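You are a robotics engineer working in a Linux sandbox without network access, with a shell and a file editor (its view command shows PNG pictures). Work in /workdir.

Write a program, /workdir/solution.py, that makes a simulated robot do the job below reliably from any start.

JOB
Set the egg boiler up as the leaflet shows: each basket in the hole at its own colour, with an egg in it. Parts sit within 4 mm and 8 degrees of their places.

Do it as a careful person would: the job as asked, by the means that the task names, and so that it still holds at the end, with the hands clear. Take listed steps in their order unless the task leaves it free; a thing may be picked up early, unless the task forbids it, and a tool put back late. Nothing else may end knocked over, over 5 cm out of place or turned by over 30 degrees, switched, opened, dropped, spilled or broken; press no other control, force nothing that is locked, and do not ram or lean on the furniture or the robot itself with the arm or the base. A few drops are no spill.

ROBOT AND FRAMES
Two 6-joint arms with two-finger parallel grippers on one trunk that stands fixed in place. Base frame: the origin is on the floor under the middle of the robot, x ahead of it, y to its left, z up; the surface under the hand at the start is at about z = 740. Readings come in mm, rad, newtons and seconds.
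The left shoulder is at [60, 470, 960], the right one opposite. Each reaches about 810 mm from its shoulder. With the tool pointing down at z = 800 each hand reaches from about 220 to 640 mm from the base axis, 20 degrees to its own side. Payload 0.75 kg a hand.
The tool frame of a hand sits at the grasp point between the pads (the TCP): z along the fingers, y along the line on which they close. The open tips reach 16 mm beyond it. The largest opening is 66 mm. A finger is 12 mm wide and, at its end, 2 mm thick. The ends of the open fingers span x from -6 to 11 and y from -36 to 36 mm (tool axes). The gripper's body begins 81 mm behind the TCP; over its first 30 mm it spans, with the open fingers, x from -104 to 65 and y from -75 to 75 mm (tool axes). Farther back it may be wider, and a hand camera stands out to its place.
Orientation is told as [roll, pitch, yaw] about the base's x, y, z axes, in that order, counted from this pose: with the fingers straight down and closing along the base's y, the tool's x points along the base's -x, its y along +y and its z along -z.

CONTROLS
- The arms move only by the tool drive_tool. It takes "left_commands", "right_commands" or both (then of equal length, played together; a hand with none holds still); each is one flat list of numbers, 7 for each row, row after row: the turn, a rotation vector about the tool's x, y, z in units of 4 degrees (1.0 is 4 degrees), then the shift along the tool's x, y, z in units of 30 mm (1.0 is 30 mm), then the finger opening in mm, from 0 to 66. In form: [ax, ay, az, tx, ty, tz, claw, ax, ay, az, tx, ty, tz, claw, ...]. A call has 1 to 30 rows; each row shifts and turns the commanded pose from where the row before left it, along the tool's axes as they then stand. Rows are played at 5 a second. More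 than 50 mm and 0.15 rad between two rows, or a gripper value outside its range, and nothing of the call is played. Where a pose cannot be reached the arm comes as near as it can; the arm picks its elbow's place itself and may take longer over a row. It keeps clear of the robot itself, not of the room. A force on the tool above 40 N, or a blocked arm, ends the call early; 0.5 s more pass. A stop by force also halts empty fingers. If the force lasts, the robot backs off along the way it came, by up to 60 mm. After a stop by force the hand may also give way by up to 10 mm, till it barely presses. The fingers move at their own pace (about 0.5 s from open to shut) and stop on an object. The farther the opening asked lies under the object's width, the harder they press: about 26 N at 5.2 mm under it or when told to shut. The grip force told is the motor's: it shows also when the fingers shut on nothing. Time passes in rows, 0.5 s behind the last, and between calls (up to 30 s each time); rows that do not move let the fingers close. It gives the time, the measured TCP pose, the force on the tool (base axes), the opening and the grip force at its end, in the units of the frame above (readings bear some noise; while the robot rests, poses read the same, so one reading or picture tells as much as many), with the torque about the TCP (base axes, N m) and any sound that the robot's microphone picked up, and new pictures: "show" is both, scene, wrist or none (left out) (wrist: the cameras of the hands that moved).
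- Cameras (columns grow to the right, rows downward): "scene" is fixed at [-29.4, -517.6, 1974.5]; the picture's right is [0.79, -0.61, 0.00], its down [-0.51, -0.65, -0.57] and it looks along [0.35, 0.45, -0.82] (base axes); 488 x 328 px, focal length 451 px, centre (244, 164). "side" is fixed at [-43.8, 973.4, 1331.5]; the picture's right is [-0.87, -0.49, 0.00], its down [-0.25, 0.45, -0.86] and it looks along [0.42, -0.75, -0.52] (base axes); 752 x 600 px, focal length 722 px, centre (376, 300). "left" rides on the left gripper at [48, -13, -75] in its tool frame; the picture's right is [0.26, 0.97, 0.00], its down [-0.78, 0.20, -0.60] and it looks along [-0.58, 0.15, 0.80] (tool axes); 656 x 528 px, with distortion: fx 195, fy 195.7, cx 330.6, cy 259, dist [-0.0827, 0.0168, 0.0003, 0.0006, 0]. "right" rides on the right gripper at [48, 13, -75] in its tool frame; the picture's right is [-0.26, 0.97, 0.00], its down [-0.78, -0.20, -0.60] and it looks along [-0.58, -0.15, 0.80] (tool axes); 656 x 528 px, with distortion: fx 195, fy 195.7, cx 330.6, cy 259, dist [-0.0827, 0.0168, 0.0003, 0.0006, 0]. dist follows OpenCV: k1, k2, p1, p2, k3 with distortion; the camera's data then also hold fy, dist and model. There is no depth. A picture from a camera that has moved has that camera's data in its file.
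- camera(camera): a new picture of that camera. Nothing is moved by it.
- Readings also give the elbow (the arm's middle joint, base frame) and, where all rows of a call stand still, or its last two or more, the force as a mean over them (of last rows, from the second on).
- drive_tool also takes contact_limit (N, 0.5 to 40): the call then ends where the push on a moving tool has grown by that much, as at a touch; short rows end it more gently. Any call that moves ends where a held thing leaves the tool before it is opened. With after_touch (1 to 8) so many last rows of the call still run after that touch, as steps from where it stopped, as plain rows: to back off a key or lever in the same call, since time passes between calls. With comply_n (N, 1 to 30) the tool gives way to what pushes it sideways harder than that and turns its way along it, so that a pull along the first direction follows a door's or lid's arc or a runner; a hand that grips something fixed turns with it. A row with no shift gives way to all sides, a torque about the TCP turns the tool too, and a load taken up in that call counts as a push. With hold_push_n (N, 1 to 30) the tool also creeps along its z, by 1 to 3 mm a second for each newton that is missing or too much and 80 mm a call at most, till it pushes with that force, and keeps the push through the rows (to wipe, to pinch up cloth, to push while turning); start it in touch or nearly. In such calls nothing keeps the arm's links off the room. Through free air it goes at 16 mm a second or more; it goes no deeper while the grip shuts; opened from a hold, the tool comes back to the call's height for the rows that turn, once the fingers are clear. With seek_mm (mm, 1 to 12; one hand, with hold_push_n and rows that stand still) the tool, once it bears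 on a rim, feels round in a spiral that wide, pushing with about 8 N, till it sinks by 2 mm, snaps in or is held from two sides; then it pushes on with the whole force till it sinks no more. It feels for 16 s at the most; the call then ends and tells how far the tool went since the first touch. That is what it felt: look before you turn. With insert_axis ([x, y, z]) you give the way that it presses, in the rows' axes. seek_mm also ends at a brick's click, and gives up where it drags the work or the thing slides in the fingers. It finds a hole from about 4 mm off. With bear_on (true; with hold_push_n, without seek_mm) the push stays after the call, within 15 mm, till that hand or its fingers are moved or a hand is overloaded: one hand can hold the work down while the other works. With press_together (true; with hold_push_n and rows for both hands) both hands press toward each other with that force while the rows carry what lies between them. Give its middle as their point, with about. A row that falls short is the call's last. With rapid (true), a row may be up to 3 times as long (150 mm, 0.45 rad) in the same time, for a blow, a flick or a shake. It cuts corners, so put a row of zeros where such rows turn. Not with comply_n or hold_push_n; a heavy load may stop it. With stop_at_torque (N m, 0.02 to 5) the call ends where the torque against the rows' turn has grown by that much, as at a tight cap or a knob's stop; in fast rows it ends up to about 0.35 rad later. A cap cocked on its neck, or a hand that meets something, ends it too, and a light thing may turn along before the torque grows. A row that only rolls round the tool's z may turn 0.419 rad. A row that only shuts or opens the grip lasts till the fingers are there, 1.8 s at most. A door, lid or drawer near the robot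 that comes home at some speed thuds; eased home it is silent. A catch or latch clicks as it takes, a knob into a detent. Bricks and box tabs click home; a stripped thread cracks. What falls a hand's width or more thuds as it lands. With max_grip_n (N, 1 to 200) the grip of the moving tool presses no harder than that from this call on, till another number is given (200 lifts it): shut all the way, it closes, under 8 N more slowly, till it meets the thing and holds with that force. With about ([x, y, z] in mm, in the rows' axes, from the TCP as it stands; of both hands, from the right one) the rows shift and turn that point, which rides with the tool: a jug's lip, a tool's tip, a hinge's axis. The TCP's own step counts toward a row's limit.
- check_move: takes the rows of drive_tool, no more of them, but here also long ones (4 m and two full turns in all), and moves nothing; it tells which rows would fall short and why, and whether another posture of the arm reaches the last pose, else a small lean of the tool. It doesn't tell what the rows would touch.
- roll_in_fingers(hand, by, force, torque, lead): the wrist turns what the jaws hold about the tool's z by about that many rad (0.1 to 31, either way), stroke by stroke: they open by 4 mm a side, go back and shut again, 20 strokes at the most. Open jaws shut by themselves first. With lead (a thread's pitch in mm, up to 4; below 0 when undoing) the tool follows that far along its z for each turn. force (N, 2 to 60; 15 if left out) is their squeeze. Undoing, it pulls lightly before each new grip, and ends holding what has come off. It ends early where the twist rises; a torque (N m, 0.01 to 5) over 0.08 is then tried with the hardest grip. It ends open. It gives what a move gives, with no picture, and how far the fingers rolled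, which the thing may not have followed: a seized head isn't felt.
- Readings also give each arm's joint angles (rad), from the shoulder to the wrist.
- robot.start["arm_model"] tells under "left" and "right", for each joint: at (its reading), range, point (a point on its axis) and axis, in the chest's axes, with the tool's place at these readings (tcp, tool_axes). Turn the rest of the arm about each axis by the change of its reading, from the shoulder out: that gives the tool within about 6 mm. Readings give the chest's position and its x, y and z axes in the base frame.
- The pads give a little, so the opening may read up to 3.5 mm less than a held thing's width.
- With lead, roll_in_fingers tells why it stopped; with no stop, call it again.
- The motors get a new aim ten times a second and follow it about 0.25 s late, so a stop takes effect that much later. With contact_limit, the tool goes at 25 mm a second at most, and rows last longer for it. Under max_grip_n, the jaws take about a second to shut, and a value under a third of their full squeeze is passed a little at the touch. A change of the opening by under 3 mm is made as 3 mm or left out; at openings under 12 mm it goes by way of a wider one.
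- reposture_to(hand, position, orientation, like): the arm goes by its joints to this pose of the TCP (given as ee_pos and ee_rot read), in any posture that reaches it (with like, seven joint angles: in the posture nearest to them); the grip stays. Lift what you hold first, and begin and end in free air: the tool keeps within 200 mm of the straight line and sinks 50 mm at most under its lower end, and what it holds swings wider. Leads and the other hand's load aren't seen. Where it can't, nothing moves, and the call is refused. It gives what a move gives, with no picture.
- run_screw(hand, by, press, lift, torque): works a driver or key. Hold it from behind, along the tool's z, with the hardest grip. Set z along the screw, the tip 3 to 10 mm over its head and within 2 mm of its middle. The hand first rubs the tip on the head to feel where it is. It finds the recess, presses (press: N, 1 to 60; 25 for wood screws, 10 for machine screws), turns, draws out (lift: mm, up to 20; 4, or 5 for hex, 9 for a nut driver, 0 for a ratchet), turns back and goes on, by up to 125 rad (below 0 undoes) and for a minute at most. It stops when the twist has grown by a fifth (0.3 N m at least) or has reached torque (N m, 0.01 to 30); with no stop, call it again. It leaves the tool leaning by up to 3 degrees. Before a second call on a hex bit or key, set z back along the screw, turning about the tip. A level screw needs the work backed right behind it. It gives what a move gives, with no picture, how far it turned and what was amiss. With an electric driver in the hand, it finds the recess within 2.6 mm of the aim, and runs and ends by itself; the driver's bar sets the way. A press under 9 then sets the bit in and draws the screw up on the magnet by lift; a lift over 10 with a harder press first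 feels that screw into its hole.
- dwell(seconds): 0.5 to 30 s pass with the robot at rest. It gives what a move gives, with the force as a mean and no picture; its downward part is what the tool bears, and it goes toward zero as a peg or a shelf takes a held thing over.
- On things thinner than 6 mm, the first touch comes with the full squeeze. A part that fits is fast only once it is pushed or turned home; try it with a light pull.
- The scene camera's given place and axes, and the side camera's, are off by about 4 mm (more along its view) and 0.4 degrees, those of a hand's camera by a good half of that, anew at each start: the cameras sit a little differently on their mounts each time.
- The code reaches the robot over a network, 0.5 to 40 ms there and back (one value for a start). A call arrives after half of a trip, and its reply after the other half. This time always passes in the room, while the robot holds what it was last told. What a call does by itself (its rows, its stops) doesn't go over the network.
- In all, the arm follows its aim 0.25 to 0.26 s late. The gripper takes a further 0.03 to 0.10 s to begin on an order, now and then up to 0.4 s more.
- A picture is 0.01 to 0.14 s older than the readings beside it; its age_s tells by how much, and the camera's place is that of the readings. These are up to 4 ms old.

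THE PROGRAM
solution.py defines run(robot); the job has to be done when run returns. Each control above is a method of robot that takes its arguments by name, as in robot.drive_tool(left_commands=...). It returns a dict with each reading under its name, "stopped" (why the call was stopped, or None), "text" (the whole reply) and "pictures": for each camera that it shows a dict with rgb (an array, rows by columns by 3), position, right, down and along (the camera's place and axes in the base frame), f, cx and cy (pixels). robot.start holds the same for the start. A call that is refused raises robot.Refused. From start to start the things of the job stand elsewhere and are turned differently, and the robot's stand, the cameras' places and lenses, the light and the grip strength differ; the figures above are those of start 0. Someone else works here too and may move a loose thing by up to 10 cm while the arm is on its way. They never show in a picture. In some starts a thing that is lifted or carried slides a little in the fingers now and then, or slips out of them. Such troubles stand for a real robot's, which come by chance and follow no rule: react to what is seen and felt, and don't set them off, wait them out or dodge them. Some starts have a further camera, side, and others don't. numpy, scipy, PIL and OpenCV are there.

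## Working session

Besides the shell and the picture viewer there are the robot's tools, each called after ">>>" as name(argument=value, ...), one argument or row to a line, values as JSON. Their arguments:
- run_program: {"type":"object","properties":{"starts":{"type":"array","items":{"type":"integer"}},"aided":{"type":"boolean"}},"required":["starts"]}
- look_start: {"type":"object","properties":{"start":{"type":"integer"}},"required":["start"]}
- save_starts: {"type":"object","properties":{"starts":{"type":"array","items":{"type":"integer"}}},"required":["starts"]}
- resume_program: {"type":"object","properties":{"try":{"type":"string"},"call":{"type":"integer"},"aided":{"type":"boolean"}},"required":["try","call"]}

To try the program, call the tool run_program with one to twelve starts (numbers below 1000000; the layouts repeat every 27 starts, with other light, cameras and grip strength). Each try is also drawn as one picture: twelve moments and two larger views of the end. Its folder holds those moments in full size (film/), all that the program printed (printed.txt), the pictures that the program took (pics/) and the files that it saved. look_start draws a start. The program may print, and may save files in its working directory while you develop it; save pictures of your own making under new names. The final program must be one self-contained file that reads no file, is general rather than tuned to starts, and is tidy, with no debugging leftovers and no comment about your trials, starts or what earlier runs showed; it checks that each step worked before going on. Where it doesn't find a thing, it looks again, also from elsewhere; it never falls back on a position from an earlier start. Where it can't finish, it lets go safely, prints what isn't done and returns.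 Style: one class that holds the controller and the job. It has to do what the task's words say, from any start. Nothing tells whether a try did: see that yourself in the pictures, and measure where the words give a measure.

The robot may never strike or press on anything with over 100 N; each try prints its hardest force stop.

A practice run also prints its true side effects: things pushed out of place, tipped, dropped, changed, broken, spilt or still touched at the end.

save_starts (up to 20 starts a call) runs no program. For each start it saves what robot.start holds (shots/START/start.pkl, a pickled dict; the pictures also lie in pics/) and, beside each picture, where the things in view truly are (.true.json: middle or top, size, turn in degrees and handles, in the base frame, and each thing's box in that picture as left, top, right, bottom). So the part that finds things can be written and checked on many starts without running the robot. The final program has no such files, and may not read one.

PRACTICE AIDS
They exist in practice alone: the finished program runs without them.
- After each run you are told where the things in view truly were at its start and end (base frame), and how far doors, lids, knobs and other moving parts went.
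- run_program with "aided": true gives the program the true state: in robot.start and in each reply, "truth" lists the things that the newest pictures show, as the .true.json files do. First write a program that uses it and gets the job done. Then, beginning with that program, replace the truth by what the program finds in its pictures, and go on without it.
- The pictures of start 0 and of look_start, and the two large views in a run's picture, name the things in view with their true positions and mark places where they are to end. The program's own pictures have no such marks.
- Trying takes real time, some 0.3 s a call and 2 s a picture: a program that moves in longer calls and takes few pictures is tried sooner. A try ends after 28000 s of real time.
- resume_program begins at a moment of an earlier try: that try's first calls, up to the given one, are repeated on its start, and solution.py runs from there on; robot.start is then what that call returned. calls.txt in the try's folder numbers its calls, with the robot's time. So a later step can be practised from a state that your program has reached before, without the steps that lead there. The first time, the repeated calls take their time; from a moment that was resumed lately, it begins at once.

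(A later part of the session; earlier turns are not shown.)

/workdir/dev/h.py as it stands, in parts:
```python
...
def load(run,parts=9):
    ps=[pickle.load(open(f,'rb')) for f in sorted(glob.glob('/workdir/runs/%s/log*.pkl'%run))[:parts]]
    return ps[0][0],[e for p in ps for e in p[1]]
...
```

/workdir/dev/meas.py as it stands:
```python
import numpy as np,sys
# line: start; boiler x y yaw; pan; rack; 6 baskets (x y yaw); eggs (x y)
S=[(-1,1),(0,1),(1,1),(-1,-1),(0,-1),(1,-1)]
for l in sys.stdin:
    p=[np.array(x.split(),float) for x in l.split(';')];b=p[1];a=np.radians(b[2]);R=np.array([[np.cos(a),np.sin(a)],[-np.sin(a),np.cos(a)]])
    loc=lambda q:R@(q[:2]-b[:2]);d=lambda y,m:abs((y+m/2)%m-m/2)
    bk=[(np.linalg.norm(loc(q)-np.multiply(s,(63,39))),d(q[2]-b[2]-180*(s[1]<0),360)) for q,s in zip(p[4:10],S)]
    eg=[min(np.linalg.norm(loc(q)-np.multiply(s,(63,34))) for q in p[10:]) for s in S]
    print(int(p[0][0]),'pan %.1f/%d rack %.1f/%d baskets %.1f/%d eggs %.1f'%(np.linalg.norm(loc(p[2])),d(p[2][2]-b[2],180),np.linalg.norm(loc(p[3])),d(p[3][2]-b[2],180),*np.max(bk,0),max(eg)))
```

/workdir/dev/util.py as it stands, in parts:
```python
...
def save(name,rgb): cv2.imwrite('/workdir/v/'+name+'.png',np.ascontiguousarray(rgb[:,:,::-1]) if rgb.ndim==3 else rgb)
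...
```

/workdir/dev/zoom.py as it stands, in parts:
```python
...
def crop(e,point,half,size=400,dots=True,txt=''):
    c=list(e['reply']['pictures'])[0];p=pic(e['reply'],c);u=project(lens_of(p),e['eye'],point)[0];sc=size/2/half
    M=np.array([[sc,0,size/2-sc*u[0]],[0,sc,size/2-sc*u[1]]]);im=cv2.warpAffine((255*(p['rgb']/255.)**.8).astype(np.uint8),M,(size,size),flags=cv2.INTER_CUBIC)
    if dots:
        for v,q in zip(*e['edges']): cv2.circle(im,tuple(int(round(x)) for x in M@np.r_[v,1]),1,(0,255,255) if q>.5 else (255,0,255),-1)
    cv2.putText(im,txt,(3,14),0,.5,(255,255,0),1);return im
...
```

```bash
cd /workdir && python dev/meas.py <<'E'
211;505 294 -79;505 293 101;505 294 100;532 363 -82;543 301 -79;554 240 -80;455 349 100;468 286 101;479 226 101;528 363;483 227;472 287;550 238;460 349;538 300
212;517 197 -88;518 196 -87;517 196 -88;553 261 -88;555 197 -90;557 133 -87;476 258 93;478 195 93;481 132 93;548 262;553 134;550 197;481 258;485 133;482 195
213;530 259 -92;529 261 -92;530 259 -92;571 321 -92;569 256 -94;566 194 -92;494 324 88;492 261 86;489 198 88;566 321;561 194;564 256;497 324;493 198;497 260
214;553 221 -89;555 219 91;554 220 -89;592 284 -89;593 220 -90;594 158 -91;514 283 91;516 220 91;517 156 91;587 284;590 158;522 155;520 220;518 283;589 219
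215;479 152 -82;479 151 -82;479 152 97;510 219 -83;518 156 -83;526 94 -83;432 208 99;440 146 97;448 85 97;504 218;437 210;513 157;520 93;453 86;446 147
216;533 196 -82;535 195 -82;534 196 97;564 263 -81;572 200 -82;580 137 -84;486 253 99;495 191 99;504 129 98;559 261;490 254;566 198;576 137;508 130;500 191
217;497 161 87;498 159 -93;497 159 86;455 99 87;459 161 90;463 225 85;531 93 -95;535 156 -94;539 219 -93;460 99;468 224;463 162;534 218;526 93;531 157
218;495 113 -80;496 113 100;495 113 100;521 182 -81;533 120 -81;544 58 -80;445 169 98;456 107 99;469 44 99;517 181;539 56;473 46;450 170;529 118;462 107
219;532 233 -100;532 233 80;532 233 80;581 288 -100;570 226 -99;559 164 -99;504 302 81;494 240 80;484 177 80;576 288;555 165;565 227;509 301;489 176;498 239
221;448 185 -90;448 184 -90;448 186 -90;486 249 -90;487 185 -93;487 123 -89;410 249 90;409 185 90;409 123 90;481 249;415 249;481 186;482 123;413 124;413 185
222;539 179 -171;538 180 -171;540 179 10;608 152 -171;547 142 -171;485 130 -169;595 228 9;533 217 9;472 208 9;606 156;484 135;545 146;472 203;596 224;533 212
223;539 152 -96;540 153 84;539 153 -96;583 211 -94;577 149 -96;571 85 -97;506 219 82;499 157 85;494 95 84;578 211;567 85;572 150;510 219;499 96;503 157
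E
for d in runs/026_* runs/025_*; do echo "== $d"; cat $d/printed.txt; done; ls runs/026_start214/film
```

```text
211 pan 1.0/0 rack 0.0/1 baskets 1.4/3 eggs 1.8
212 pan 1.4/1 rack 1.0/0 baskets 2.7/2 eggs 1.5
213 pan 2.2/0 rack 0.0/0 baskets 1.6/2 eggs 1.8
214 pan 2.8/0 rack 1.4/0 baskets 2.3/2 eggs 3.3
215 pan 1.0/0 rack 0.0/1 baskets 1.5/1 eggs 2.0
216 pan 2.2/0 rack 1.0/1 baskets 2.1/2 eggs 2.8
217 pan 2.2/0 rack 2.0/1 baskets 3.5/3 eggs 4.1
218 pan 1.0/0 rack 0.0/0 baskets 1.5/2 eggs 1.1
219 pan 0.0/0 rack 0.0/0 baskets 1.5/1 eggs 1.7
221 pan 1.0/0 rack 1.0/0 baskets 1.4/3 eggs 2.2
222 pan 1.4/0 rack 1.0/1 baskets 2.4/2 eggs 2.0
223 pan 1.4/0 rack 1.0/0 baskets 1.6/2 eggs 3.1
== runs/026_start211
== runs/026_start212
== runs/026_start213
Setback: it does not go in
Setback: it does not go in
Setback: egg 3 does not show as expected
Setback: egg 1 does not show as expected
== runs/026_start214
Setback: stopped in row 5 (left hand): the held thing left the tool; the commanded pose is now the measured one
Setback: egg 5 does not show as expected
Setback: egg 3 does not show as expected
== runs/026_start215
Setback: pan does not show as expected
== runs/026_start216
Setback: stopped in row 4 (left hand): the held thing left the tool; the commanded pose is now the measured one
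== runs/026_start217
== runs/026_start218
Setback: stopped in row 4 (left hand): the held thing left the tool; the commanded pose is now the measured one
== runs/026_start219
== runs/026_start221
Setback: the fingers met something
== runs/026_start222
== runs/026_start223
Setback: white does not show as expected
Setback: it does not go in
== runs/025_start201
Setback: rack does not show as expected
== runs/025_start202
== runs/025_start203
Setback: egg 1 does not show as expected
== runs/025_start204
Setback: stopped in row 4 (left hand): the force on the tool passed its limit at 40 N (the readings are from after the stop); the commanded pose is now the measured one
Setback: stopped in row 8 (left hand): the arm was blocked; the commanded pose is now the measured one
Setback: stopped in row 7 (left hand): the force on the tool passed its limit at 40 N (the readings are from after the stop); the commanded pose is now the measured one
Setback: it does not go in
Setback: the place has changed
Setback: stopped in row 4 (left hand): the held thing left the tool; the commanded pose is now the measured one
== runs/025_start205
Setback: egg 5 does not show as expected
== runs/025_start206
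Setback: stopped in row 4 (left hand): the held thing left the tool; the commanded pose is now the measured one
== runs/025_start207
== runs/025_start208
== runs/025_start209
Setback: stopped in row 5 (left hand): the held thing left the tool; the commanded pose is now the measured one
== runs/025_start210
Setback: it does not go in
Setback: the place has changed
== runs/025_start220
== runs/025_start225
Setback: pan does not show as expected
Setback: it does not go in
Setback: it does not go in
Setback: it does not go in
00_0s.png
01_34s.png
02_100s.png
03_144s.png
04_208s.png
05_288s.png
06_398s.png
07_521s.png
08_718s.png
09_840s.png
10_985s.png
11_1104s.png
```

View /workdir/runs/026_start214/film.png

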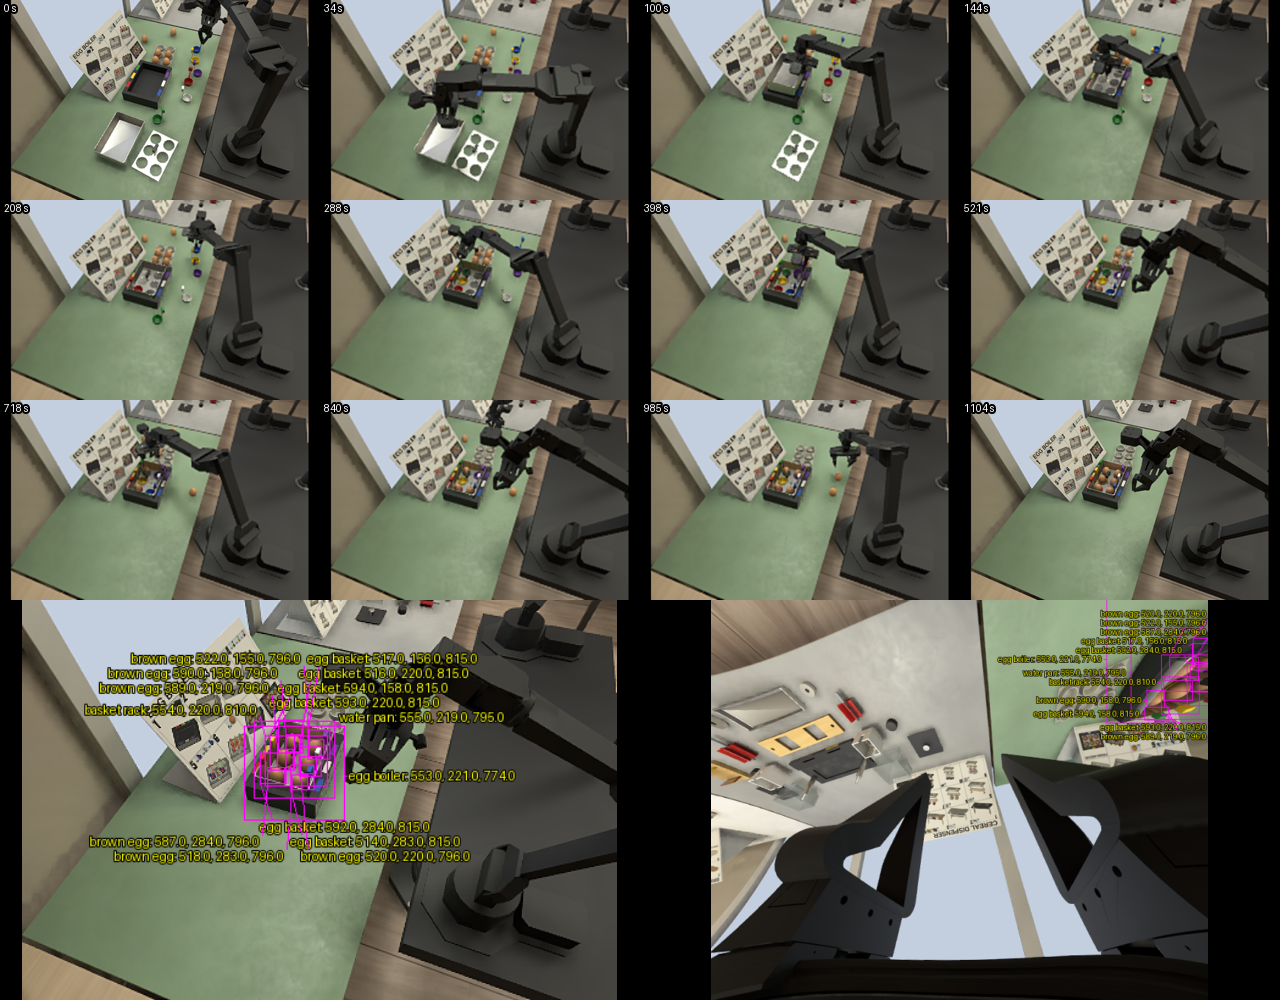

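```bash
cd /workdir && python - <<'E'
import numpy as np
S=[(-1,1),(0,1),(1,1),(-1,-1),(0,-1),(1,-1)]
def R(a): a=np.radians(a); return np.array([[np.cos(a),-np.sin(a)],[np.sin(a),np.cos(a)]])
b=np.array([497,161,87.]);rk=np.array([497,159,86.])
bk=np.array([[455,99,87],[459,161,90],[463,225,85],[531,93,-95],[535,156,-94],[539,219,-93.]])
eg=np.array([[460,99],[463,162],[468,224],[526,93],[531,157],[534,218.]])
for s,k,e in zip(S,bk,eg):
    print(s,'basket vs boiler %.1f vs rack %.1f | egg vs boiler %.1f vs rack %.1f vs basket %.1f'%(
      np.linalg.norm(k[:2]-b[:2]-R(b[2])@np.multiply(s,(63,38.5))),np.linalg.norm(k[:2]-rk[:2]-R(rk[2])@np.multiply(s,(63,38.5))),
      np.linalg.norm(e-b[:2]-R(b[2])@np.multiply(s,(63,34))),np.linalg.norm(e-rk[:2]-R(rk[2])@np.multiply(s,(63,34))),
      np.linalg.norm(e-k[:2]-R(k[2])@np.array([0,-5]))))
E
ls shots | tr '\n' ' '; ls; sed -n 1180,1725p solution.py
```

```text
(-1, 1) basket vs boiler 1.1 vs rack 0.8 | egg vs boiler 0.9 vs rack 1.4 vs basket 0.3
(0, 1) basket vs boiler 2.1 vs rack 0.8 | egg vs boiler 0.8 vs rack 0.6 vs basket 1.4
(1, 1) basket vs boiler 1.5 vs rack 0.5 | egg vs boiler 2.4 vs rack 0.6 vs basket 0.6
(-1, -1) basket vs boiler 3.3 vs rack 0.5 | egg vs boiler 3.7 vs rack 0.9 vs basket 0.4
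(0, -1) basket vs boiler 3.0 vs rack 0.5 | egg vs boiler 2.2 vs rack 0.4 vs basket 1.2
(1, -1) basket vs boiler 2.9 vs rack 0.8 | egg vs boiler 4.1 vs rack 2.0 vs basket 1.3
0 1 10 11 12 13 14 15 16 17 18 19 2 20 21 22 23 24 25 26 3 4 5 6 7 8 9 NOTES.md
__pycache__
build.sh
dev
old
pics
runs
shots
solution.py
src
start0
v
        self.believe(egg, best.pose, ADRIFT)

    # -------------------------------------------------------------- moving

    def command_for(self, hand, q):
        """The pose to command so that the arm, for all its sag and friction, comes to the posture q."""
        arm = self.arms[hand]
        T, axes, points = arm_chain(hand, q)
        masses = [(0.8, 0.3 * points[1] + 0.7 * points[2], 2), (0.73, 0.38 * points[2] + 0.62 * points[3], 3),
                  (0.8, spot(T, (-8, 0, -110)), 6)]
        if arm.load:
            masses.append((WEIGHT[arm.load.kind], spot(T @ arm.load.pose, 25 * UP), 6))
        torque = np.zeros(6)
        for mass, centre, n in masses:
            torque[:n] += (np.cross(centre - points[:n], -9.81e-3 * mass * UP) * axes[:n]).sum(1)
        return forward(hand, q - SAG * torque + FRICTION * arm.drag)

    def anchor(self, hand):
        """Makes the arm's commanded pose known by commanding a pose outright."""
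        arm = self.arms[hand]
        arm.goal, arm.trim, arm.drag = self.joints(hand), np.zeros(6), np.zeros(6)
        arm.aim = self.command_for(hand, arm.goal)
        try:
            self.reading = self.robot.reposture_to(
                hand=hand, position=arm.aim[:3, 3].tolist(), like=np.insert(arm.goal * JOINT_SIGN[hand], 2, 0).tolist(),
                orientation=Rotation.from_matrix(arm.aim[:3, :3] @ DOWN).as_euler("xyz").tolist())
            arm.anchored = not self.reading["stopped"]
        except self.robot.Refused:
            arm.anchored = False

    def rebase(self, hand):
        """Lets the next move count from where the arm has really got to."""
        arm = self.arms[hand]
        arm.goal = self.joints(hand)
        arm.trim = difference(arm.aim, self.command_for(hand, arm.goal))

    def play(self, hand, aims, **options):
        """Commands these poses, one a row."""
        arm, rows = self.arms[hand], []
        for aim in aims:
            step = difference(aim, arm.aim)
            count = int(max(np.linalg.norm(step[:3]) / 48, np.linalg.norm(step[3:]) / 0.145)) + 1
            for _ in range(count):
                shift, twist = step.reshape(2, 3) @ arm.aim[:3, :3] / count
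                rows.append([*twist / (4 * DEG), *shift / 30, arm.opening])
                arm.aim = nudged(arm.aim, step / count)
        for first in range(0, len(rows), 30):
            commands = {hand + "_commands": np.ravel(rows[first:first + 30]).tolist()}
            self.reading = self.robot.drive_tool(**commands, **options)
            if self.reading["stopped"] or "out of reach" in self.reading["text"]:
                arm.anchored = False
            if self.reading["stopped"]:
                arm.aim, arm.drag = self.read_tool(hand), np.zeros(6)
                self.rebase(hand)
                raise RuntimeError(self.reading["stopped"])

    def follow(self, hand, postures, **options):
        """Leads the arm through postures, one a row."""
        arm, aims = self.arms[hand], []
        for k, q in enumerate(postures):
            heading = postures[min(k + 1, len(postures) - 1)] - arm.goal
            arm.drag = np.where(np.abs(heading) > 0.0016, np.sign(heading), arm.drag)
            arm.trim = arm.trim * np.exp(-np.abs(q - arm.goal).max() / 0.5)
            arm.goal = q
            aims.append(nudged(self.command_for(hand, q), arm.trim))
        self.play(hand, aims, **options)

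    def glide(self, hand, tools, stride=10):
        """Leads the tool from where it is through poses that lie close together."""
        self.rebase(hand)
        postures = [self.arms[hand].goal]
        for T in tools:
            postures.append(self.near_posture(hand, T, postures[-1]))
        self.follow(hand, paced(hand, postures, stride))

    def inch(self, hand, T):
        """Takes the tool's tip the last bit toward where the pose T has it.

        The way across is left to the wrist, so that the stiffer joints need not turn back.
        """
        here, tip = self.tool(hand), self.tip(hand)
        lever = spot(here, tip) - spot(here, -HAND * UP)
        goal = spot(here, tip) + spot(T - here, tip) * [0.65, 0.65, 1]
        across = (goal - spot(here, tip)) * [1, 1, 0]
        swing = np.cross(lever, across - UP * (across @ lever) / lever[2]) / (lever @ lever)
        here = nudged(here, np.r_[0, 0, 0, swing])
        self.glide(hand, [shifted(here, goal - spot(here, tip))])

    def travel(self, hand, goal):
        """Takes an arm to a posture through free air, the other arm being parked first."""
        for other in HANDS:
            if other != hand:
                self.park(other)
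        self.follow(hand, self.passage(hand, goal))
        if not self.arms[hand].anchored:
            self.anchor(hand)

    def park(self, hand):
        if np.abs(self.arms[hand].goal - PARKED).max() > 0.1:
            self.follow(hand, self.passage(hand, PARKED))

    def grip(self, hand, opening, **options):
        arm = self.arms[hand]
        arm.opening = float(np.clip(opening, 0, 66))
        self.follow(hand, [arm.goal] * 2, **options)

    # -------------------------------------------------------------- planning

    def obstacles(self, but=None):
        loose = [thing for thing in self.things.values()
                 if thing is not but and thing.pose is not None and not thing.holder]
        return [(PLATFORM, np.eye(4))] + [(body, thing.pose) for thing in loose for body in thing.shape.bulk]

    def bodies(self, hand):
        """The hand and what it holds."""
        load = self.arms[hand].load
        if load:
            return gripper(hand, self.width(hand)) + [(body, load.pose) for body in load.shape.bulk]
        return gripper(hand, self.arms[hand].opening)

    @staticmethod
    def station(base, poses, gap=7.0, rims=(-np.inf,)):
        """A place for a part: the poses that it may have there, in the frame of the thing base if there is one.

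        There the fingers open by gap on each side. Their tips stay above one of the rims, and the part slides down
        the rest.
        """
        return Record(base=base, poses=np.repeat(poses, len(rims), 0), rims=np.tile(rims, len(poses)),
                      gap=gap, onward=0.0)

    @staticmethod
    def frame_of(station):
        return station.base.pose if station.base else np.eye(4)

    def costs(self, hand, thing, station, grasps):
        """How awkward each grasp is (columns) for each pose at a station (rows)."""
        tools = station.poses[:, None] @ np.array([grasp.pose for grasp in grasps])
        slides = headroom(tools, station.rims[:, None])
        tools = self.frame_of(station) @ shifted(tools, slides[..., None] * UP)
        lean = np.pi - tilt_of(tools)
        postures = self.posture(hand, tools)
        margin = joint_margin(postures)
        strain = np.exp(-np.abs(margin) / 0.12) + (12 * WEIGHT[thing.kind] * stretch_of(postures) if thing else 0)
        cost = np.where((margin > 0) & (lean < 63 * DEG),
                        lean ** 2 + strain + np.maximum(tools[..., 2, 0] - 0.2, 0), np.inf)
        widths = np.array([grasp.width for grasp in grasps])
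        for width in set(widths):
            for rise in (0, 20, 45):
                chosen = np.isfinite(cost) & (widths == width)
                gap = clearance(gripper(hand, width + 2 * station.gap), shifted(tools[chosen], rise * UP),
                                self.obstacles(thing), 12)
                cost[chosen] += np.where(gap > -3.5, np.exp(-gap / 3) * (2 if rise else 4), np.inf)
        return cost + SLIDE_COST * slides + [grasp.cost for grasp in grasps]

    def free_spots(self, thing, count=6):
        """Well spread places on the table where a part can be set down to be gripped anew."""
        grid = lattice(range(290, 600, 10), range(-300, 560, 10), TABLE + 10)
        room = np.min([distance_to(body, apply(inverse(T), grid)) for body, T in self.obstacles(thing)], 0)
        room -= np.linalg.norm(thing.shape.corners[:, :2], axis=1).max()
        stretch = np.max([np.linalg.norm((grid - SHOULDER[hand])[:, :2], axis=1) for hand in HANDS], 0)
        merit = np.where(room > 10, np.minimum(room, 60) - 0.2 * np.maximum(stretch, 590), -np.inf)
        spots = []
        while len(spots) < count and np.isfinite(merit.max()):
            spots.append(grid[merit.argmax()])
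            merit[np.linalg.norm(grid - spots[-1], axis=1) < 120] = -np.inf
        rests = [spins(24)]
        if thing.kind in LYING and tilt_of(self.where(thing)) > 30 * DEG:
            rolls = spins(2 if thing.kind == "egg" else 1)
            rests.append((spins(24)[:, None] @ LYING[thing.kind] @ rolls).reshape(-1, 4, 4))
        bodies = [(body, np.eye(4)) for body in thing.shape.bulk]
        places = [standing(x, y) @ poses for x, y, _ in spots for poses in rests]
        places = [poses[clearance(bodies, poses, self.obstacles(thing), 8, floor=0) > 7] for poses in places]
        return [self.station(None, poses, 5.0) for poses in places if len(poses)]

    def route(self, thing, goal, grasps, gap):
        """The cheapest way to the goal, by free spots if need be: first hand, first grasp, and the stations.

        Grasps like those that have come to nothing cost more.
        """
        def table(station):
            return np.array([self.costs(hand, thing, station, grasps) for hand in HANDS])

        turns = spins(48 if thing.kind == "egg" else 1)
        source = self.station(None, self.where(thing) @ turns, gap)
        picks, rest = table(source), table(goal).min(1, keepdims=True)
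        tools = source.poses[:, None] @ np.array([grasp.pose for grasp in grasps])
        for failed in thing.grips:
            picks += 2.5 * np.exp(5 * ((tools * failed)[..., :3, :3].sum((2, 3)) - 3))
        spots = self.free_spots(thing)
        for station, cost in [(station, table(station)) for station in spots] * 3:
            onward = (cost + rest).min((0, 2)) + REGRIP_COST
            if thing.kind == "egg" and tilt_of(station.poses[0]) < DEG:
                onward[:] = onward.min()
            rest = np.minimum(rest, (cost + onward[:, None]).min(1, keepdims=True))
            station.onward = np.minimum(onward, 100)
        h, i, j = np.unravel_index((picks + rest).argmin(), picks.shape)
        return Record(cost=(picks + rest).min(), hand=HANDS[h], spin=turns[i], grasp=grasps[j].pose,
                      width=grasps[j].width, gap=source.gap, stations=[goal, *spots])

    def destination(self, thing, stations):
        """The best station, pose and rim for a part as it sits in the hand; failing all, where it came from."""
        grasp = Record(pose=inverse(thing.pose), width=self.width(thing.holder), cost=0)
        options = [(1000, self.station(None, thing.source[None]), thing.source, -np.inf)]
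        for station in stations:
            costs = self.costs(thing.holder, thing, station, [grasp])[:, 0] + station.onward
            options += [(cost, station, T, rim) for cost, T, rim in zip(costs, station.poses, station.rims)]
        return min(options, key=lambda option: option[0])

    def corridor(self, hand, T):
        """Offsets from the tool pose T that lead up into free air with the most room."""
        bodies, obstacles = self.bodies(hand), self.obstacles()
        sideways = np.vstack([np.zeros(3), ring(1.5, 0, n=8), ring(3, 0, n=8)])
        offsets = [np.zeros(3)]
        while offsets[-1][2] < 140:
            options = offsets[-1] + 12 * UP + sideways
            gaps = clearance(bodies, shifted(T, options), obstacles, 14)
            best = (np.minimum(gaps, 6) - 0.25 * np.linalg.norm(sideways, axis=1)).argmax()
            offsets.append(options[best])
            if gaps[best] >= 14 and offsets[-1][2] > 40:
                break
        return np.array(offsets)

    def passage(self, hand, goal):
        """Postures that take the arm to the goal posture clear of everything, slowly if it carries the heavy pan."""
        start, load = self.arms[hand].goal, self.arms[hand].load
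        stride = 17 if load and load.kind == "pan" else 32
        bodies, obstacles = self.bodies(hand), self.obstacles()
        ends = self.tool(hand, np.array([start, goal]))
        inward = unit((SHOULDER[hand] - ends[:, :3, 3]) * [1, 1, 0])
        at_ends = clearance(bodies, ends, obstacles, 25) - 1
        best = None
        for rise, pull in sorted(((rise, pull) for rise in range(0, 260, 20) for pull in (0, 70, 140)), key=sum):
            lifts = np.maximum(ends[:, 2, 3].min() + rise - ends[:, 2, 3], 0)
            vias = [self.near_posture(hand, shifted(T, lift * UP + pull * way), q, elbow=0.72)
                    for T, lift, way, q in zip(ends, lifts, inward, (start, goal))]
            path = paced(hand, [start, *vias, goal], stride)
            tools = self.tool(hand, path)
            away = np.linalg.norm(tools[:, None, :2, 3] - ends[:, :2, 3], axis=2)
            spare = (clearance(bodies, tools, obstacles, 25) - np.minimum((at_ends + 0.2 * away).min(1), 25)).min()
            if best is None or spare > best[0]:
                best = spare, path
            if spare >= 0:
                break
        return best[1]

    # -------------------------------------------------------------- handling

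    def watch(self, hand, thing, strictly=True):
        """Takes a picture with a hand, and makes sure that its load and a thing are still where they were."""
        if self.arms[hand].load and self.width(hand) < SHUT:
            raise RuntimeError("the hand is empty")
        self.look(hand)
        if thing and thing.shown > 14:
            least = 0.62 if thing.kind == "egg" and not self.seated(thing) else POOR_MATCH
            least -= 0.07 * self.tries["searches", thing.name]
            thing.missed = thing.match < (least if strictly else min(least, NO_MATCH))
            if thing.missed:
                raise RuntimeError(f"{thing.name} does not show as expected")

    def approach(self, hand, target, watched, sink=0.0):
        """Brings the tool from above to the pose target(), which follows the watched thing from picture to picture.

        It goes up to sink deeper, and ends early where it bears on something. Tells how high above the target it is.
        """
        arm, planned = self.arms[hand], target()
        way = self.corridor(hand, planned)

        def above(height):
            return shifted(target(), [*(np.interp(height, way[:, 2], way[:, k]) for k in (0, 1)), height])

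        def offset():
            return spot(self.tool(hand) - target(), self.tip(hand))

        def check(thing, strictly=False):
            self.watch(hand, thing, strictly)
            shift, twist = np.linalg.norm(difference(target(), planned).reshape(2, 3), axis=1)
            if shift > 15 or twist > 12 * DEG:
                raise RuntimeError("the place has changed")
            return offset()[2]

        if np.linalg.norm(offset()) < 10:
            self.glide(hand, [above(4 if arm.load is self.things["rack"] else 9)], 5)
        else:
            self.travel(hand, self.near_posture(hand, shifted(planned, way[-1]), self.posture(hand, planned)))
        if arm.load:
            self.tries["insertions", arm.load.name] += 1
            self.loosen(arm.load, self.slack(arm.load, 1))
        elif not self.seated(watched):
            self.jostle(watched, doubt(3, 0, 0, 4))
        pictured, pressed, easy = check(watched, strictly=True), 0.0, arm.trim[:2]
        for _ in range(20):
            height = offset()[2]
            if height < 1 - sink or pressed > BEARING:
                break
            if height > CLOSE_ABOVE + 6:
                step = (height - CLOSE_ABOVE) / np.ceil((height - CLOSE_ABOVE) / 30)
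                self.glide(hand, [above(height - share * step) for share in (0.1, 0.5, 1)])
            else:
                step = min(6, height + sink)
                strained = np.linalg.norm(arm.trim[:2] - easy) > STRAIN
                self.inch(hand, shifted(self.tool(hand), -step * UP) if strained else above(height - step))
            if height > CLOSE_ABOVE - 6:
                easy = arm.trim[:2]
            lag = offset()[2] - (height - step)
            pressed = pressed + lag if lag > 0.5 * step else min(lag, -arm.trim[2])
            if 4 < offset()[2] < pictured - 9:
                pictured = check(watched)
        check(None if arm.load else watched)
        arm.trim[2] += max(pressed, 0)
        return offset()[2]

    def withdraw(self, hand):
        """Takes the tool up into free air."""
        here = self.tool(hand)
        way = self.corridor(hand, here)
        for offset in (way[1] / 2, way[1], way[2]):
            self.inch(hand, shifted(here, offset))
        self.glide(hand, shifted(here, way[3:]), 14)

    def seize(self, thing, route):
        """Grips a part as the route tells. At an egg in a cup, the fingertips stay above the cup's rim."""
        hand, arm = route.hand, self.arms[route.hand]
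        opening = arm.opening = min(66.0, route.width + 2 * route.gap)
        thing.pose = thing.pose @ route.spin

        def target():
            T, floor = thing.pose @ route.grasp, self.floor_under(thing, thing.pose[None, :3, 3])[0]
            in_cup = thing.kind == "egg" and floor > TABLE + 2
            return shifted(T, in_cup * min(headroom(T, floor + 24.5), 6) * UP)

        height = self.approach(hand, target, thing)
        thing.grips.append(self.tool(hand))
        if height > 5:
            thing.missed = True
            raise RuntimeError("the fingers met something")
        if height < -4:
            self.inch(hand, target())
        for _ in range(3):
            self.grip(hand, 0, max_grip_n=SQUEEZE[thing.kind])
            if self.width(hand) < route.width + 1 or self.tool(hand)[2, 3] > target()[2, 3] + 2:
                break
            self.grip(hand, opening)
            self.inch(hand, shifted(self.tool(hand), 4 * UP))
        pad = pose(p=self.tip(hand))
        off = difference(inverse(self.tool(hand)) @ thing.pose @ route.grasp @ pad, pad)
        if not max(min(route.width, 2 * EGG_RADIUS) - 7, SHUT) < self.width(hand) < route.width + 3:
            self.grip(hand, opening)
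            thing.missed = True
            raise RuntimeError("the grip missed")
        thing.source, self.tries["insertions", thing.name] = thing.pose, 0
        centred = nudged(pad, off * [1, 0, 1, 0, 1, 0]) @ inverse(route.grasp @ pad)
        self.believe(thing, centred, doubt(0.5, 0.3, 0.4, 0.4))
        thing.holder, arm.load = hand, thing
        self.look(hand)

    def detach(self, hand, T):
        """Believes a hand's load to be out of the hand, at about the pose T."""
        thing = self.arms[hand].load
        thing.holder = self.arms[hand].load = None
        thing.vague = tilt_of(T) > 5 * DEG
        self.believe(thing, T, doubt(1.5, 0.3, 0.4, 80 / thing.shape.half.max()))
        return thing

    def release(self, hand, T, gap):
        """Lets go of the load at the pose T, gets clear of it and sees how it stands."""
        held = self.width(hand)
        for jammed in range(3):
            if jammed:
                self.grip(hand, 0)
                self.inch(hand, shifted(self.tool(hand), 5 * UP))
            self.grip(hand, max(held + 2 * gap + 1, 12.5))
            if self.width(hand) > held + gap:
                break
        thing = self.detach(hand, T)
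        thing.grips.clear()
        self.look(hand)
        self.withdraw(hand)
        self.jostle(thing, doubt(1, 0, 0, 50 / thing.shape.half.max()))
        self.watch(hand, thing)

    def lift(self, thing):
        self.withdraw(thing.holder)
        self.loosen(thing, self.slack(thing, 1.5))
        self.watch(thing.holder, None)

    def place(self, thing, stations):
        """Sets a held part down at the best of the stations."""
        hand = thing.holder
        cost, station, seat, rim = self.destination(thing, stations)

        def target():
            T = seat @ inverse(thing.pose)
            return self.frame_of(station) @ shifted(T, headroom(T, rim) * UP)

        height = self.approach(hand, target, station.base, SINK[thing.kind])
        if height > LEEWAY[thing.kind] * (1 if station.base else 2):
            raise RuntimeError("it does not go in")
        self.release(hand, self.frame_of(station) @ seat, station.gap)

    def recover(self):
        """After a setback: notes a load that is gone, and takes the hands up into free air."""
        for hand, arm in self.arms.items():
            if arm.load and (self.width(hand) < SHUT or "left the tool" in str(self.reading["stopped"])):
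                T = self.where(arm.load)
                self.detach(hand, standing(*T[:2, 3], yaw_of(T))).lost = True
        for hand in HANDS:
            if clearance(self.bodies(hand), self.tool(hand)[None], self.obstacles(), 14)[0] < 14:
                self.withdraw(hand)

    # -------------------------------------------------------------- the job

    def seat_for(self, thing, base):
        """The station at which a part belongs in the one that takes it."""
        if thing.kind == "egg":
            x, y = np.clip((inverse(base.pose) @ self.homes(base))[0, :2, 3] / 3, -0.7, 0.7)
            return self.station(base, shifted(spins(48), (x, y, BASKET_FLOOR)), gap=2.5, rims=(28, 32, 36, 41, 46))
        if thing.kind != "basket" or self.seated(thing):
            return self.station(self.things["boiler"], HOMES[thing.name], gap=5.0, rims=(72,))
        poses = inverse(base.pose) @ self.homes(thing)
        hole = np.round(poses[0, :2, 3] / (HOLE_X, HOLE_Y)) * (HOLE_X, HOLE_Y)
        poses[0, :2, 3] = np.clip(poses[0, :2, 3], hole - 0.7, hole + 0.7)
        return self.station(base, poses, 5.0)

    def may(self, effort, thing):
        return self.tries[effort, thing.name] < LIMITS[effort]

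    def steps(self):
        """What belongs in what, in the leaflet's order."""
        boiler, pan, rack, *baskets = (self.things[name] for name in ("boiler", "pan", "rack", *SEATS))
        steps = [(pan, boiler), (rack, pan)] + [(basket, rack) for basket in baskets]
        laid = {basket.name: egg for basket in baskets for egg in self.contents(basket)}
        spare = [egg for egg in self.things.values()
                 if egg.kind == "egg" and not any(egg is other for other in laid.values())]
        spare.sort(key=lambda egg: (egg.lost, not egg.holder, self.tries["moves", egg.name] // 3,
                                    egg.lost or np.linalg.norm(egg.pose[:3, 3] - SHOULDER["left"])))
        for basket in sorted(baskets, key=lambda basket: SEATS[basket.name][0] == 0):
            steps.append((laid.get(basket.name) or spare.pop(0), basket))
        return steps

    def next_step(self):
        """The step of a part that is in a hand, else the first one that is still to do and can be tried, if any."""
        steps = self.steps()
        for thing, base in steps:
            if thing.holder:
                return thing, base
        for thing, base in steps:
            if self.seated(thing):
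                due = not self.seated(thing, NEAT.get(thing.kind, SEATED)) and self.tries["touch-ups", thing.name] < 2
            else:
                due = not thing.lost and self.ready(base) and self.may("moves", thing)
            if due and not self.contents(thing):
                return thing, base
        for thing, base in steps:
            askew = self.seated(thing) and not self.seated(thing, FINAL.get(thing.kind, SEATED))
            if askew and self.may("touch-ups", thing):
                return thing, base
        return None

    def ready(self, base):
        return not base.lost if base.kind == "boiler" else self.seated(base)

    def advance(self, thing, base):
        """Moves a part to its seat or to a free spot on the way there, or sets it straight in its seat."""
        if thing.holder and not (self.may("moves", thing) and self.may("insertions", thing) and self.ready(base)):
            self.place(thing, self.free_spots(thing))
            base.vague = True
            return
        touch_up = self.seated(thing)
        self.tries["touch-ups" if touch_up else "moves", thing.name] += 1
        seat = self.seat_for(thing, base)
        route = self.route(thing, seat, GRASPS[thing.kind], 7.0)
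        for bearable, gap in ((AWKWARD, 7.0), (10 * AWKWARD, 3.5)):
            if route.cost > bearable and thing.kind in MAKESHIFTS:
                route = self.route(thing, seat, GRASPS[thing.kind] + MAKESHIFTS[thing.kind], gap)
        if not thing.holder:
            if not np.isfinite(route.cost):
                self.tries["moves", thing.name] += 2
                thing.vague = True
                raise RuntimeError("there is no way to move it")
            self.seize(thing, route)
            if not touch_up:
                self.lift(thing)
        self.place(thing, route.stations[:1] if touch_up else route.stations)

    def review(self):
        """Looks the boiler over from several sides, and each egg that does not seem upright from close by."""
        views = self.circle(spot(self.things["boiler"].pose, 60 * UP), 110)
        for egg in self.known("egg"):
            fit = self.fit(egg, egg.pose, ADRIFT, views)
            if self.seated(egg) and (tilt_of(fit.pose) > 6 * DEG or fit.match < GOOD_MATCH):
                self.inspect(egg)

    def work(self):
        """Does the steps as they are seen to be needed, until a last look shows none."""
        reviewed = False
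        while True:
            for thing in self.things.values():
                needed = thing.pose is not None or thing.kind not in ("flat", "leaflet")
                due = (thing.lost or thing.missed) and (reviewed or not thing.gone)
                if needed and due and not thing.holder and self.may("searches", thing):
                    self.seek(thing)
            step = self.next_step()
            vague = [thing for thing in step or () if thing.vague and not (thing.holder or thing.lost)]
            if vague:
                self.inspect(vague[0])
            elif step:
                self.advance(*step)
            elif reviewed or self.things["boiler"].lost:
                return
            else:
                self.review()
            reviewed = not step

    def prepare(self):
        for hand in HANDS:
            self.anchor(hand)
            self.calibrate(hand)
        self.survey(LOOKOUTS[0])

    def finish(self):
        """Sets down what is still held and takes the hands away."""
        for hand, arm in self.arms.items():
            if arm.load:
                self.place(arm.load, self.free_spots(arm.load))
            self.park(hand)

    def persist(self, stage, attempts):
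        """Does a stage of the job, and takes it up again after each setback."""
        for _ in range(attempts):
            try:
                self.recover()
                return stage()
            except (RuntimeError, ValueError, self.robot.Refused) as setback:
                print(f"Setback: {setback}")

    def run(self):
        self.persist(self.prepare, 3)
        self.persist(self.work, 60)
        self.persist(self.finish, 5)
        for thing, base in self.steps():
            if thing.missed or not self.seated(thing, ASKED):
                print(f"Not done: {thing.name} is not in its place in {base.name}.")


def run(robot):
    EggBoilerJob(robot).run()
```

View /workdir/runs/026_start217/film.png

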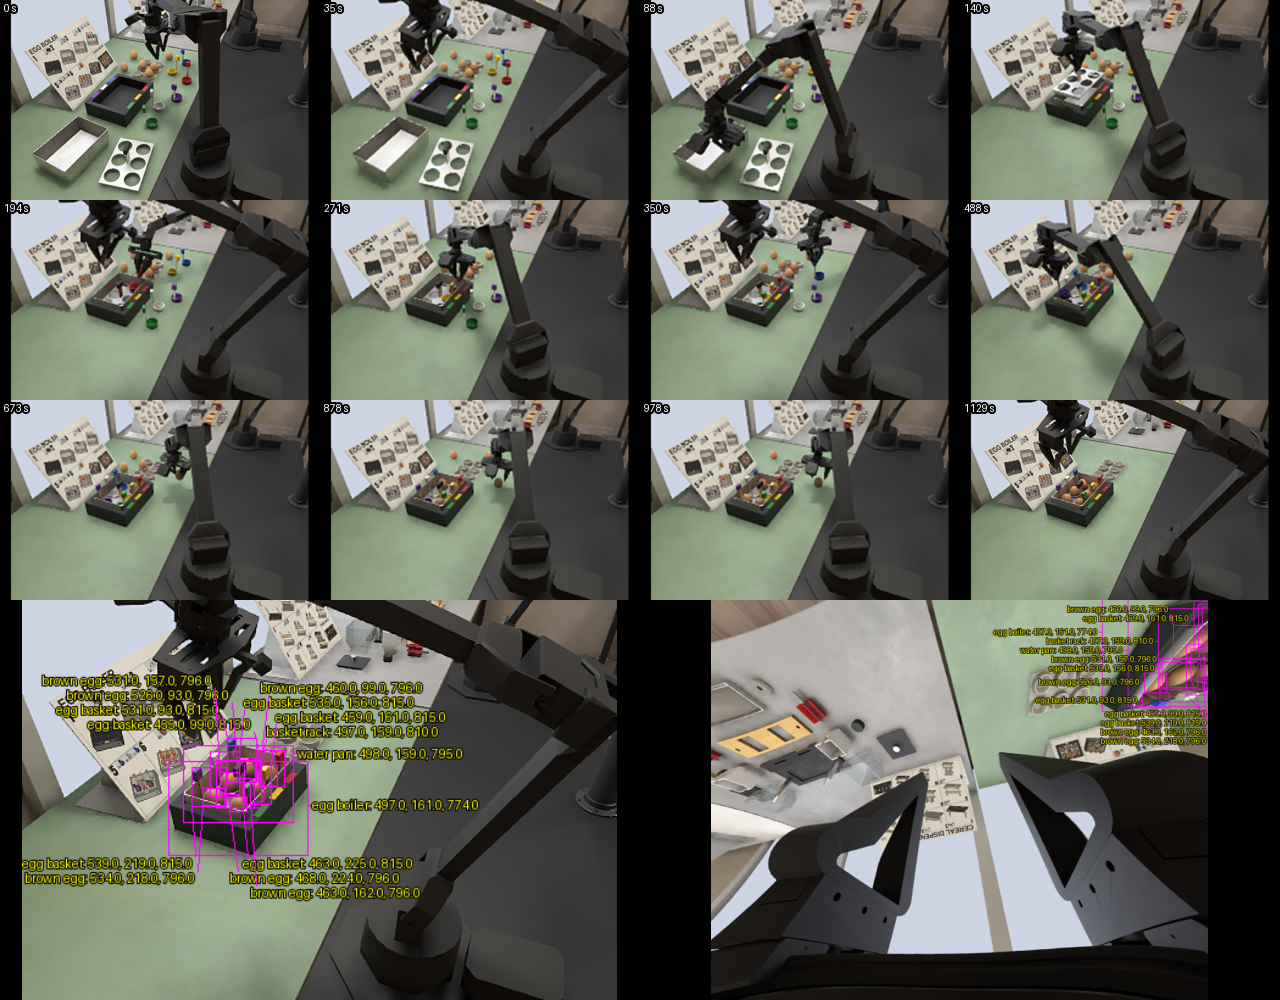

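>>> save_starts(
  starts=[201,202,203,204,205,206,207,208,209,210,220,225,217],
)

```text
shots/201: start.pkl, pics/000_scene.true.json, pics/000_right.true.json, pics/000_left.true.json, pics/000_side.true.json
shots/202: start.pkl, pics/000_scene.true.json, pics/000_right.true.json, pics/000_left.true.json, pics/000_side.true.json
shots/203: start.pkl, pics/000_scene.true.json, pics/000_right.true.json, pics/000_left.true.json, pics/000_side.true.json
shots/204: start.pkl, pics/000_scene.true.json, pics/000_right.true.json, pics/000_left.true.json, pics/000_side.true.json
shots/205: start.pkl, pics/000_scene.true.json, pics/000_right.true.json, pics/000_left.true.json, pics/000_side.true.json
shots/206: start.pkl, pics/000_scene.true.json, pics/000_right.true.json, pics/000_left.true.json, pics/000_side.true.json
shots/207: start.pkl, pics/000_scene.true.json, pics/000_right.true.json, pics/000_left.true.json, pics/000_side.true.json
shots/208: start.pkl, pics/000_scene.true.json, pics/000_right.true.json, pics/000_left.true.json, pics/000_side.true.json
shots/209: start.pkl, pics/000_scene.true.json, pics/000_right.true.json, pics/000_left.true.json, pics/000_side.true.json
shots/210: start.pkl, pics/000_scene.true.json, pics/000_right.true.json, pics/000_left.true.json, pics/000_side.true.json
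shots/220: start.pkl, pics/000_scene.true.json, pics/000_right.true.json, pics/000_left.true.json, pics/000_side.true.json
shots/225: start.pkl, pics/000_scene.true.json, pics/000_right.true.json, pics/000_left.true.json, pics/000_side.true.json
shots/217: start.pkl, pics/000_scene.true.json, pics/000_right.true.json, pics/000_left.true.json, pics/000_side.true.json
```

```bash
cd /workdir && python - <<'E'
from PIL import Image, ImageDraw
S=[201,202,203,204,205,206,207,208,209,210,220,225]
for g in range(3):
    out=Image.new('RGB',(1920,1200))
    for k,s in enumerate(S[4*g:4*g+4]):
        im=Image.open(f'runs/025_start{s}/film.png').convert('RGB').crop((0,600,640,1000)).resize((960,600),Image.LANCZOS)
        ImageDraw.Draw(im).text((3,3),str(s),fill='white')
        out.paste(im,(960*(k%2),600*(k//2)))
    out.save(f'v/end025_{g}.png')
E
```

```text
(no output)
```

```bash
cd /workdir && python - <<'E'
import json
for s in [201,202,203,204,205,206,207,208,209,210,220,225,217]:
    for c in ('side','scene','left'):
        d=json.load(open(f'shots/{s}/pics/000_{c}.true.json'))
        L=d if isinstance(d,list) else next(v for v in d.values() if isinstance(v,list))
        b=[t for t in L if 'egg boiler' in str(t)]
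        if b: print(s,b[0]);break
E
```

```text
201 {'name': 'egg boiler', 'centre': [548.0, 162.0, 774.0], 'size': [250.0, 192.0, 68.0], 'yaw': -103.0, 'tilt': 0, 'foot_top_z': [740.0, 808.0], 'box': [414, 269, 553, 378]}
202 {'name': 'egg boiler', 'centre': [535.0, 208.0, 774.0], 'size': [250.0, 192.0, 68.0], 'yaw': 173.0, 'tilt': 0, 'foot_top_z': [740.0, 808.0], 'box': [236, 284, 380, 366]}
203 {'name': 'egg boiler', 'centre': [478.0, 307.0, 774.0], 'size': [250.0, 192.0, 68.0], 'yaw': -90.0, 'tilt': 0, 'foot_top_z': [740.0, 808.0], 'box': [202, 298, 419, 410]}
204 {'name': 'egg boiler', 'centre': [543.0, 157.0, 774.0], 'size': [250.0, 192.0, 68.0], 'yaw': -87.0, 'tilt': 0, 'foot_top_z': [740.0, 808.0], 'box': [277, 279, 424, 386]}
205 {'name': 'egg boiler', 'centre': [512.0, 271.0, 774.0], 'size': [250.0, 192.0, 68.0], 'yaw': -2.0, 'tilt': 0, 'foot_top_z': [740.0, 808.0], 'box': [222, 298, 409, 407]}
206 {'name': 'egg boiler', 'centre': [536.0, 342.0, 774.0], 'size': [250.0, 192.0, 68.0], 'yaw': -84.0, 'tilt': 0, 'foot_top_z': [740.0, 808.0], 'box': [282, 305, 377, 367]}
207 {'name': 'egg boiler', 'centre': [543.0, 300.0, 774.0], 'size': [250.0, 192.0, 68.0], 'yaw': -95.0, 'tilt': 0, 'foot_top_z': [740.0, 808.0], 'box': [232, 306, 405, 403]}
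208 {'name': 'egg boiler', 'centre': [480.0, 135.0, 774.0], 'size': [250.0, 192.0, 68.0], 'yaw': -98.0, 'tilt': 0, 'foot_top_z': [740.0, 808.0], 'box': [243, 289, 415, 396]}
209 {'name': 'egg boiler', 'centre': [481.0, 216.0, 774.0], 'size': [250.0, 192.0, 68.0], 'yaw': -94.0, 'tilt': 0, 'foot_top_z': [740.0, 808.0], 'box': [328, 277, 427, 340]}
210 {'name': 'egg boiler', 'centre': [475.0, 67.0, 774.0], 'size': [250.0, 192.0, 68.0], 'yaw': -93.0, 'tilt': 0, 'foot_top_z': [740.0, 808.0], 'box': [226, 272, 427, 394]}
220 {'name': 'egg boiler', 'centre': [524.0, 39.0, 774.0], 'size': [250.0, 192.0, 68.0], 'yaw': 4.0, 'tilt': 0, 'foot_top_z': [740.0, 808.0], 'box': [305, 284, 495, 392]}
225 {'name': 'egg boiler', 'centre': [533.0, 59.0, 774.0], 'size': [250.0, 192.0, 68.0], 'yaw': -76.0, 'tilt': 0, 'foot_top_z': [740.0, 808.0], 'box': [334, 230, 523, 354]}
217 {'name': 'egg boiler', 'centre': [497.0, 161.0, 774.0], 'size': [250.0, 192.0, 68.0], 'yaw': 87.0, 'tilt': 0, 'foot_top_z': [740.0, 808.0], 'box': [370, 281, 513, 373]}
```

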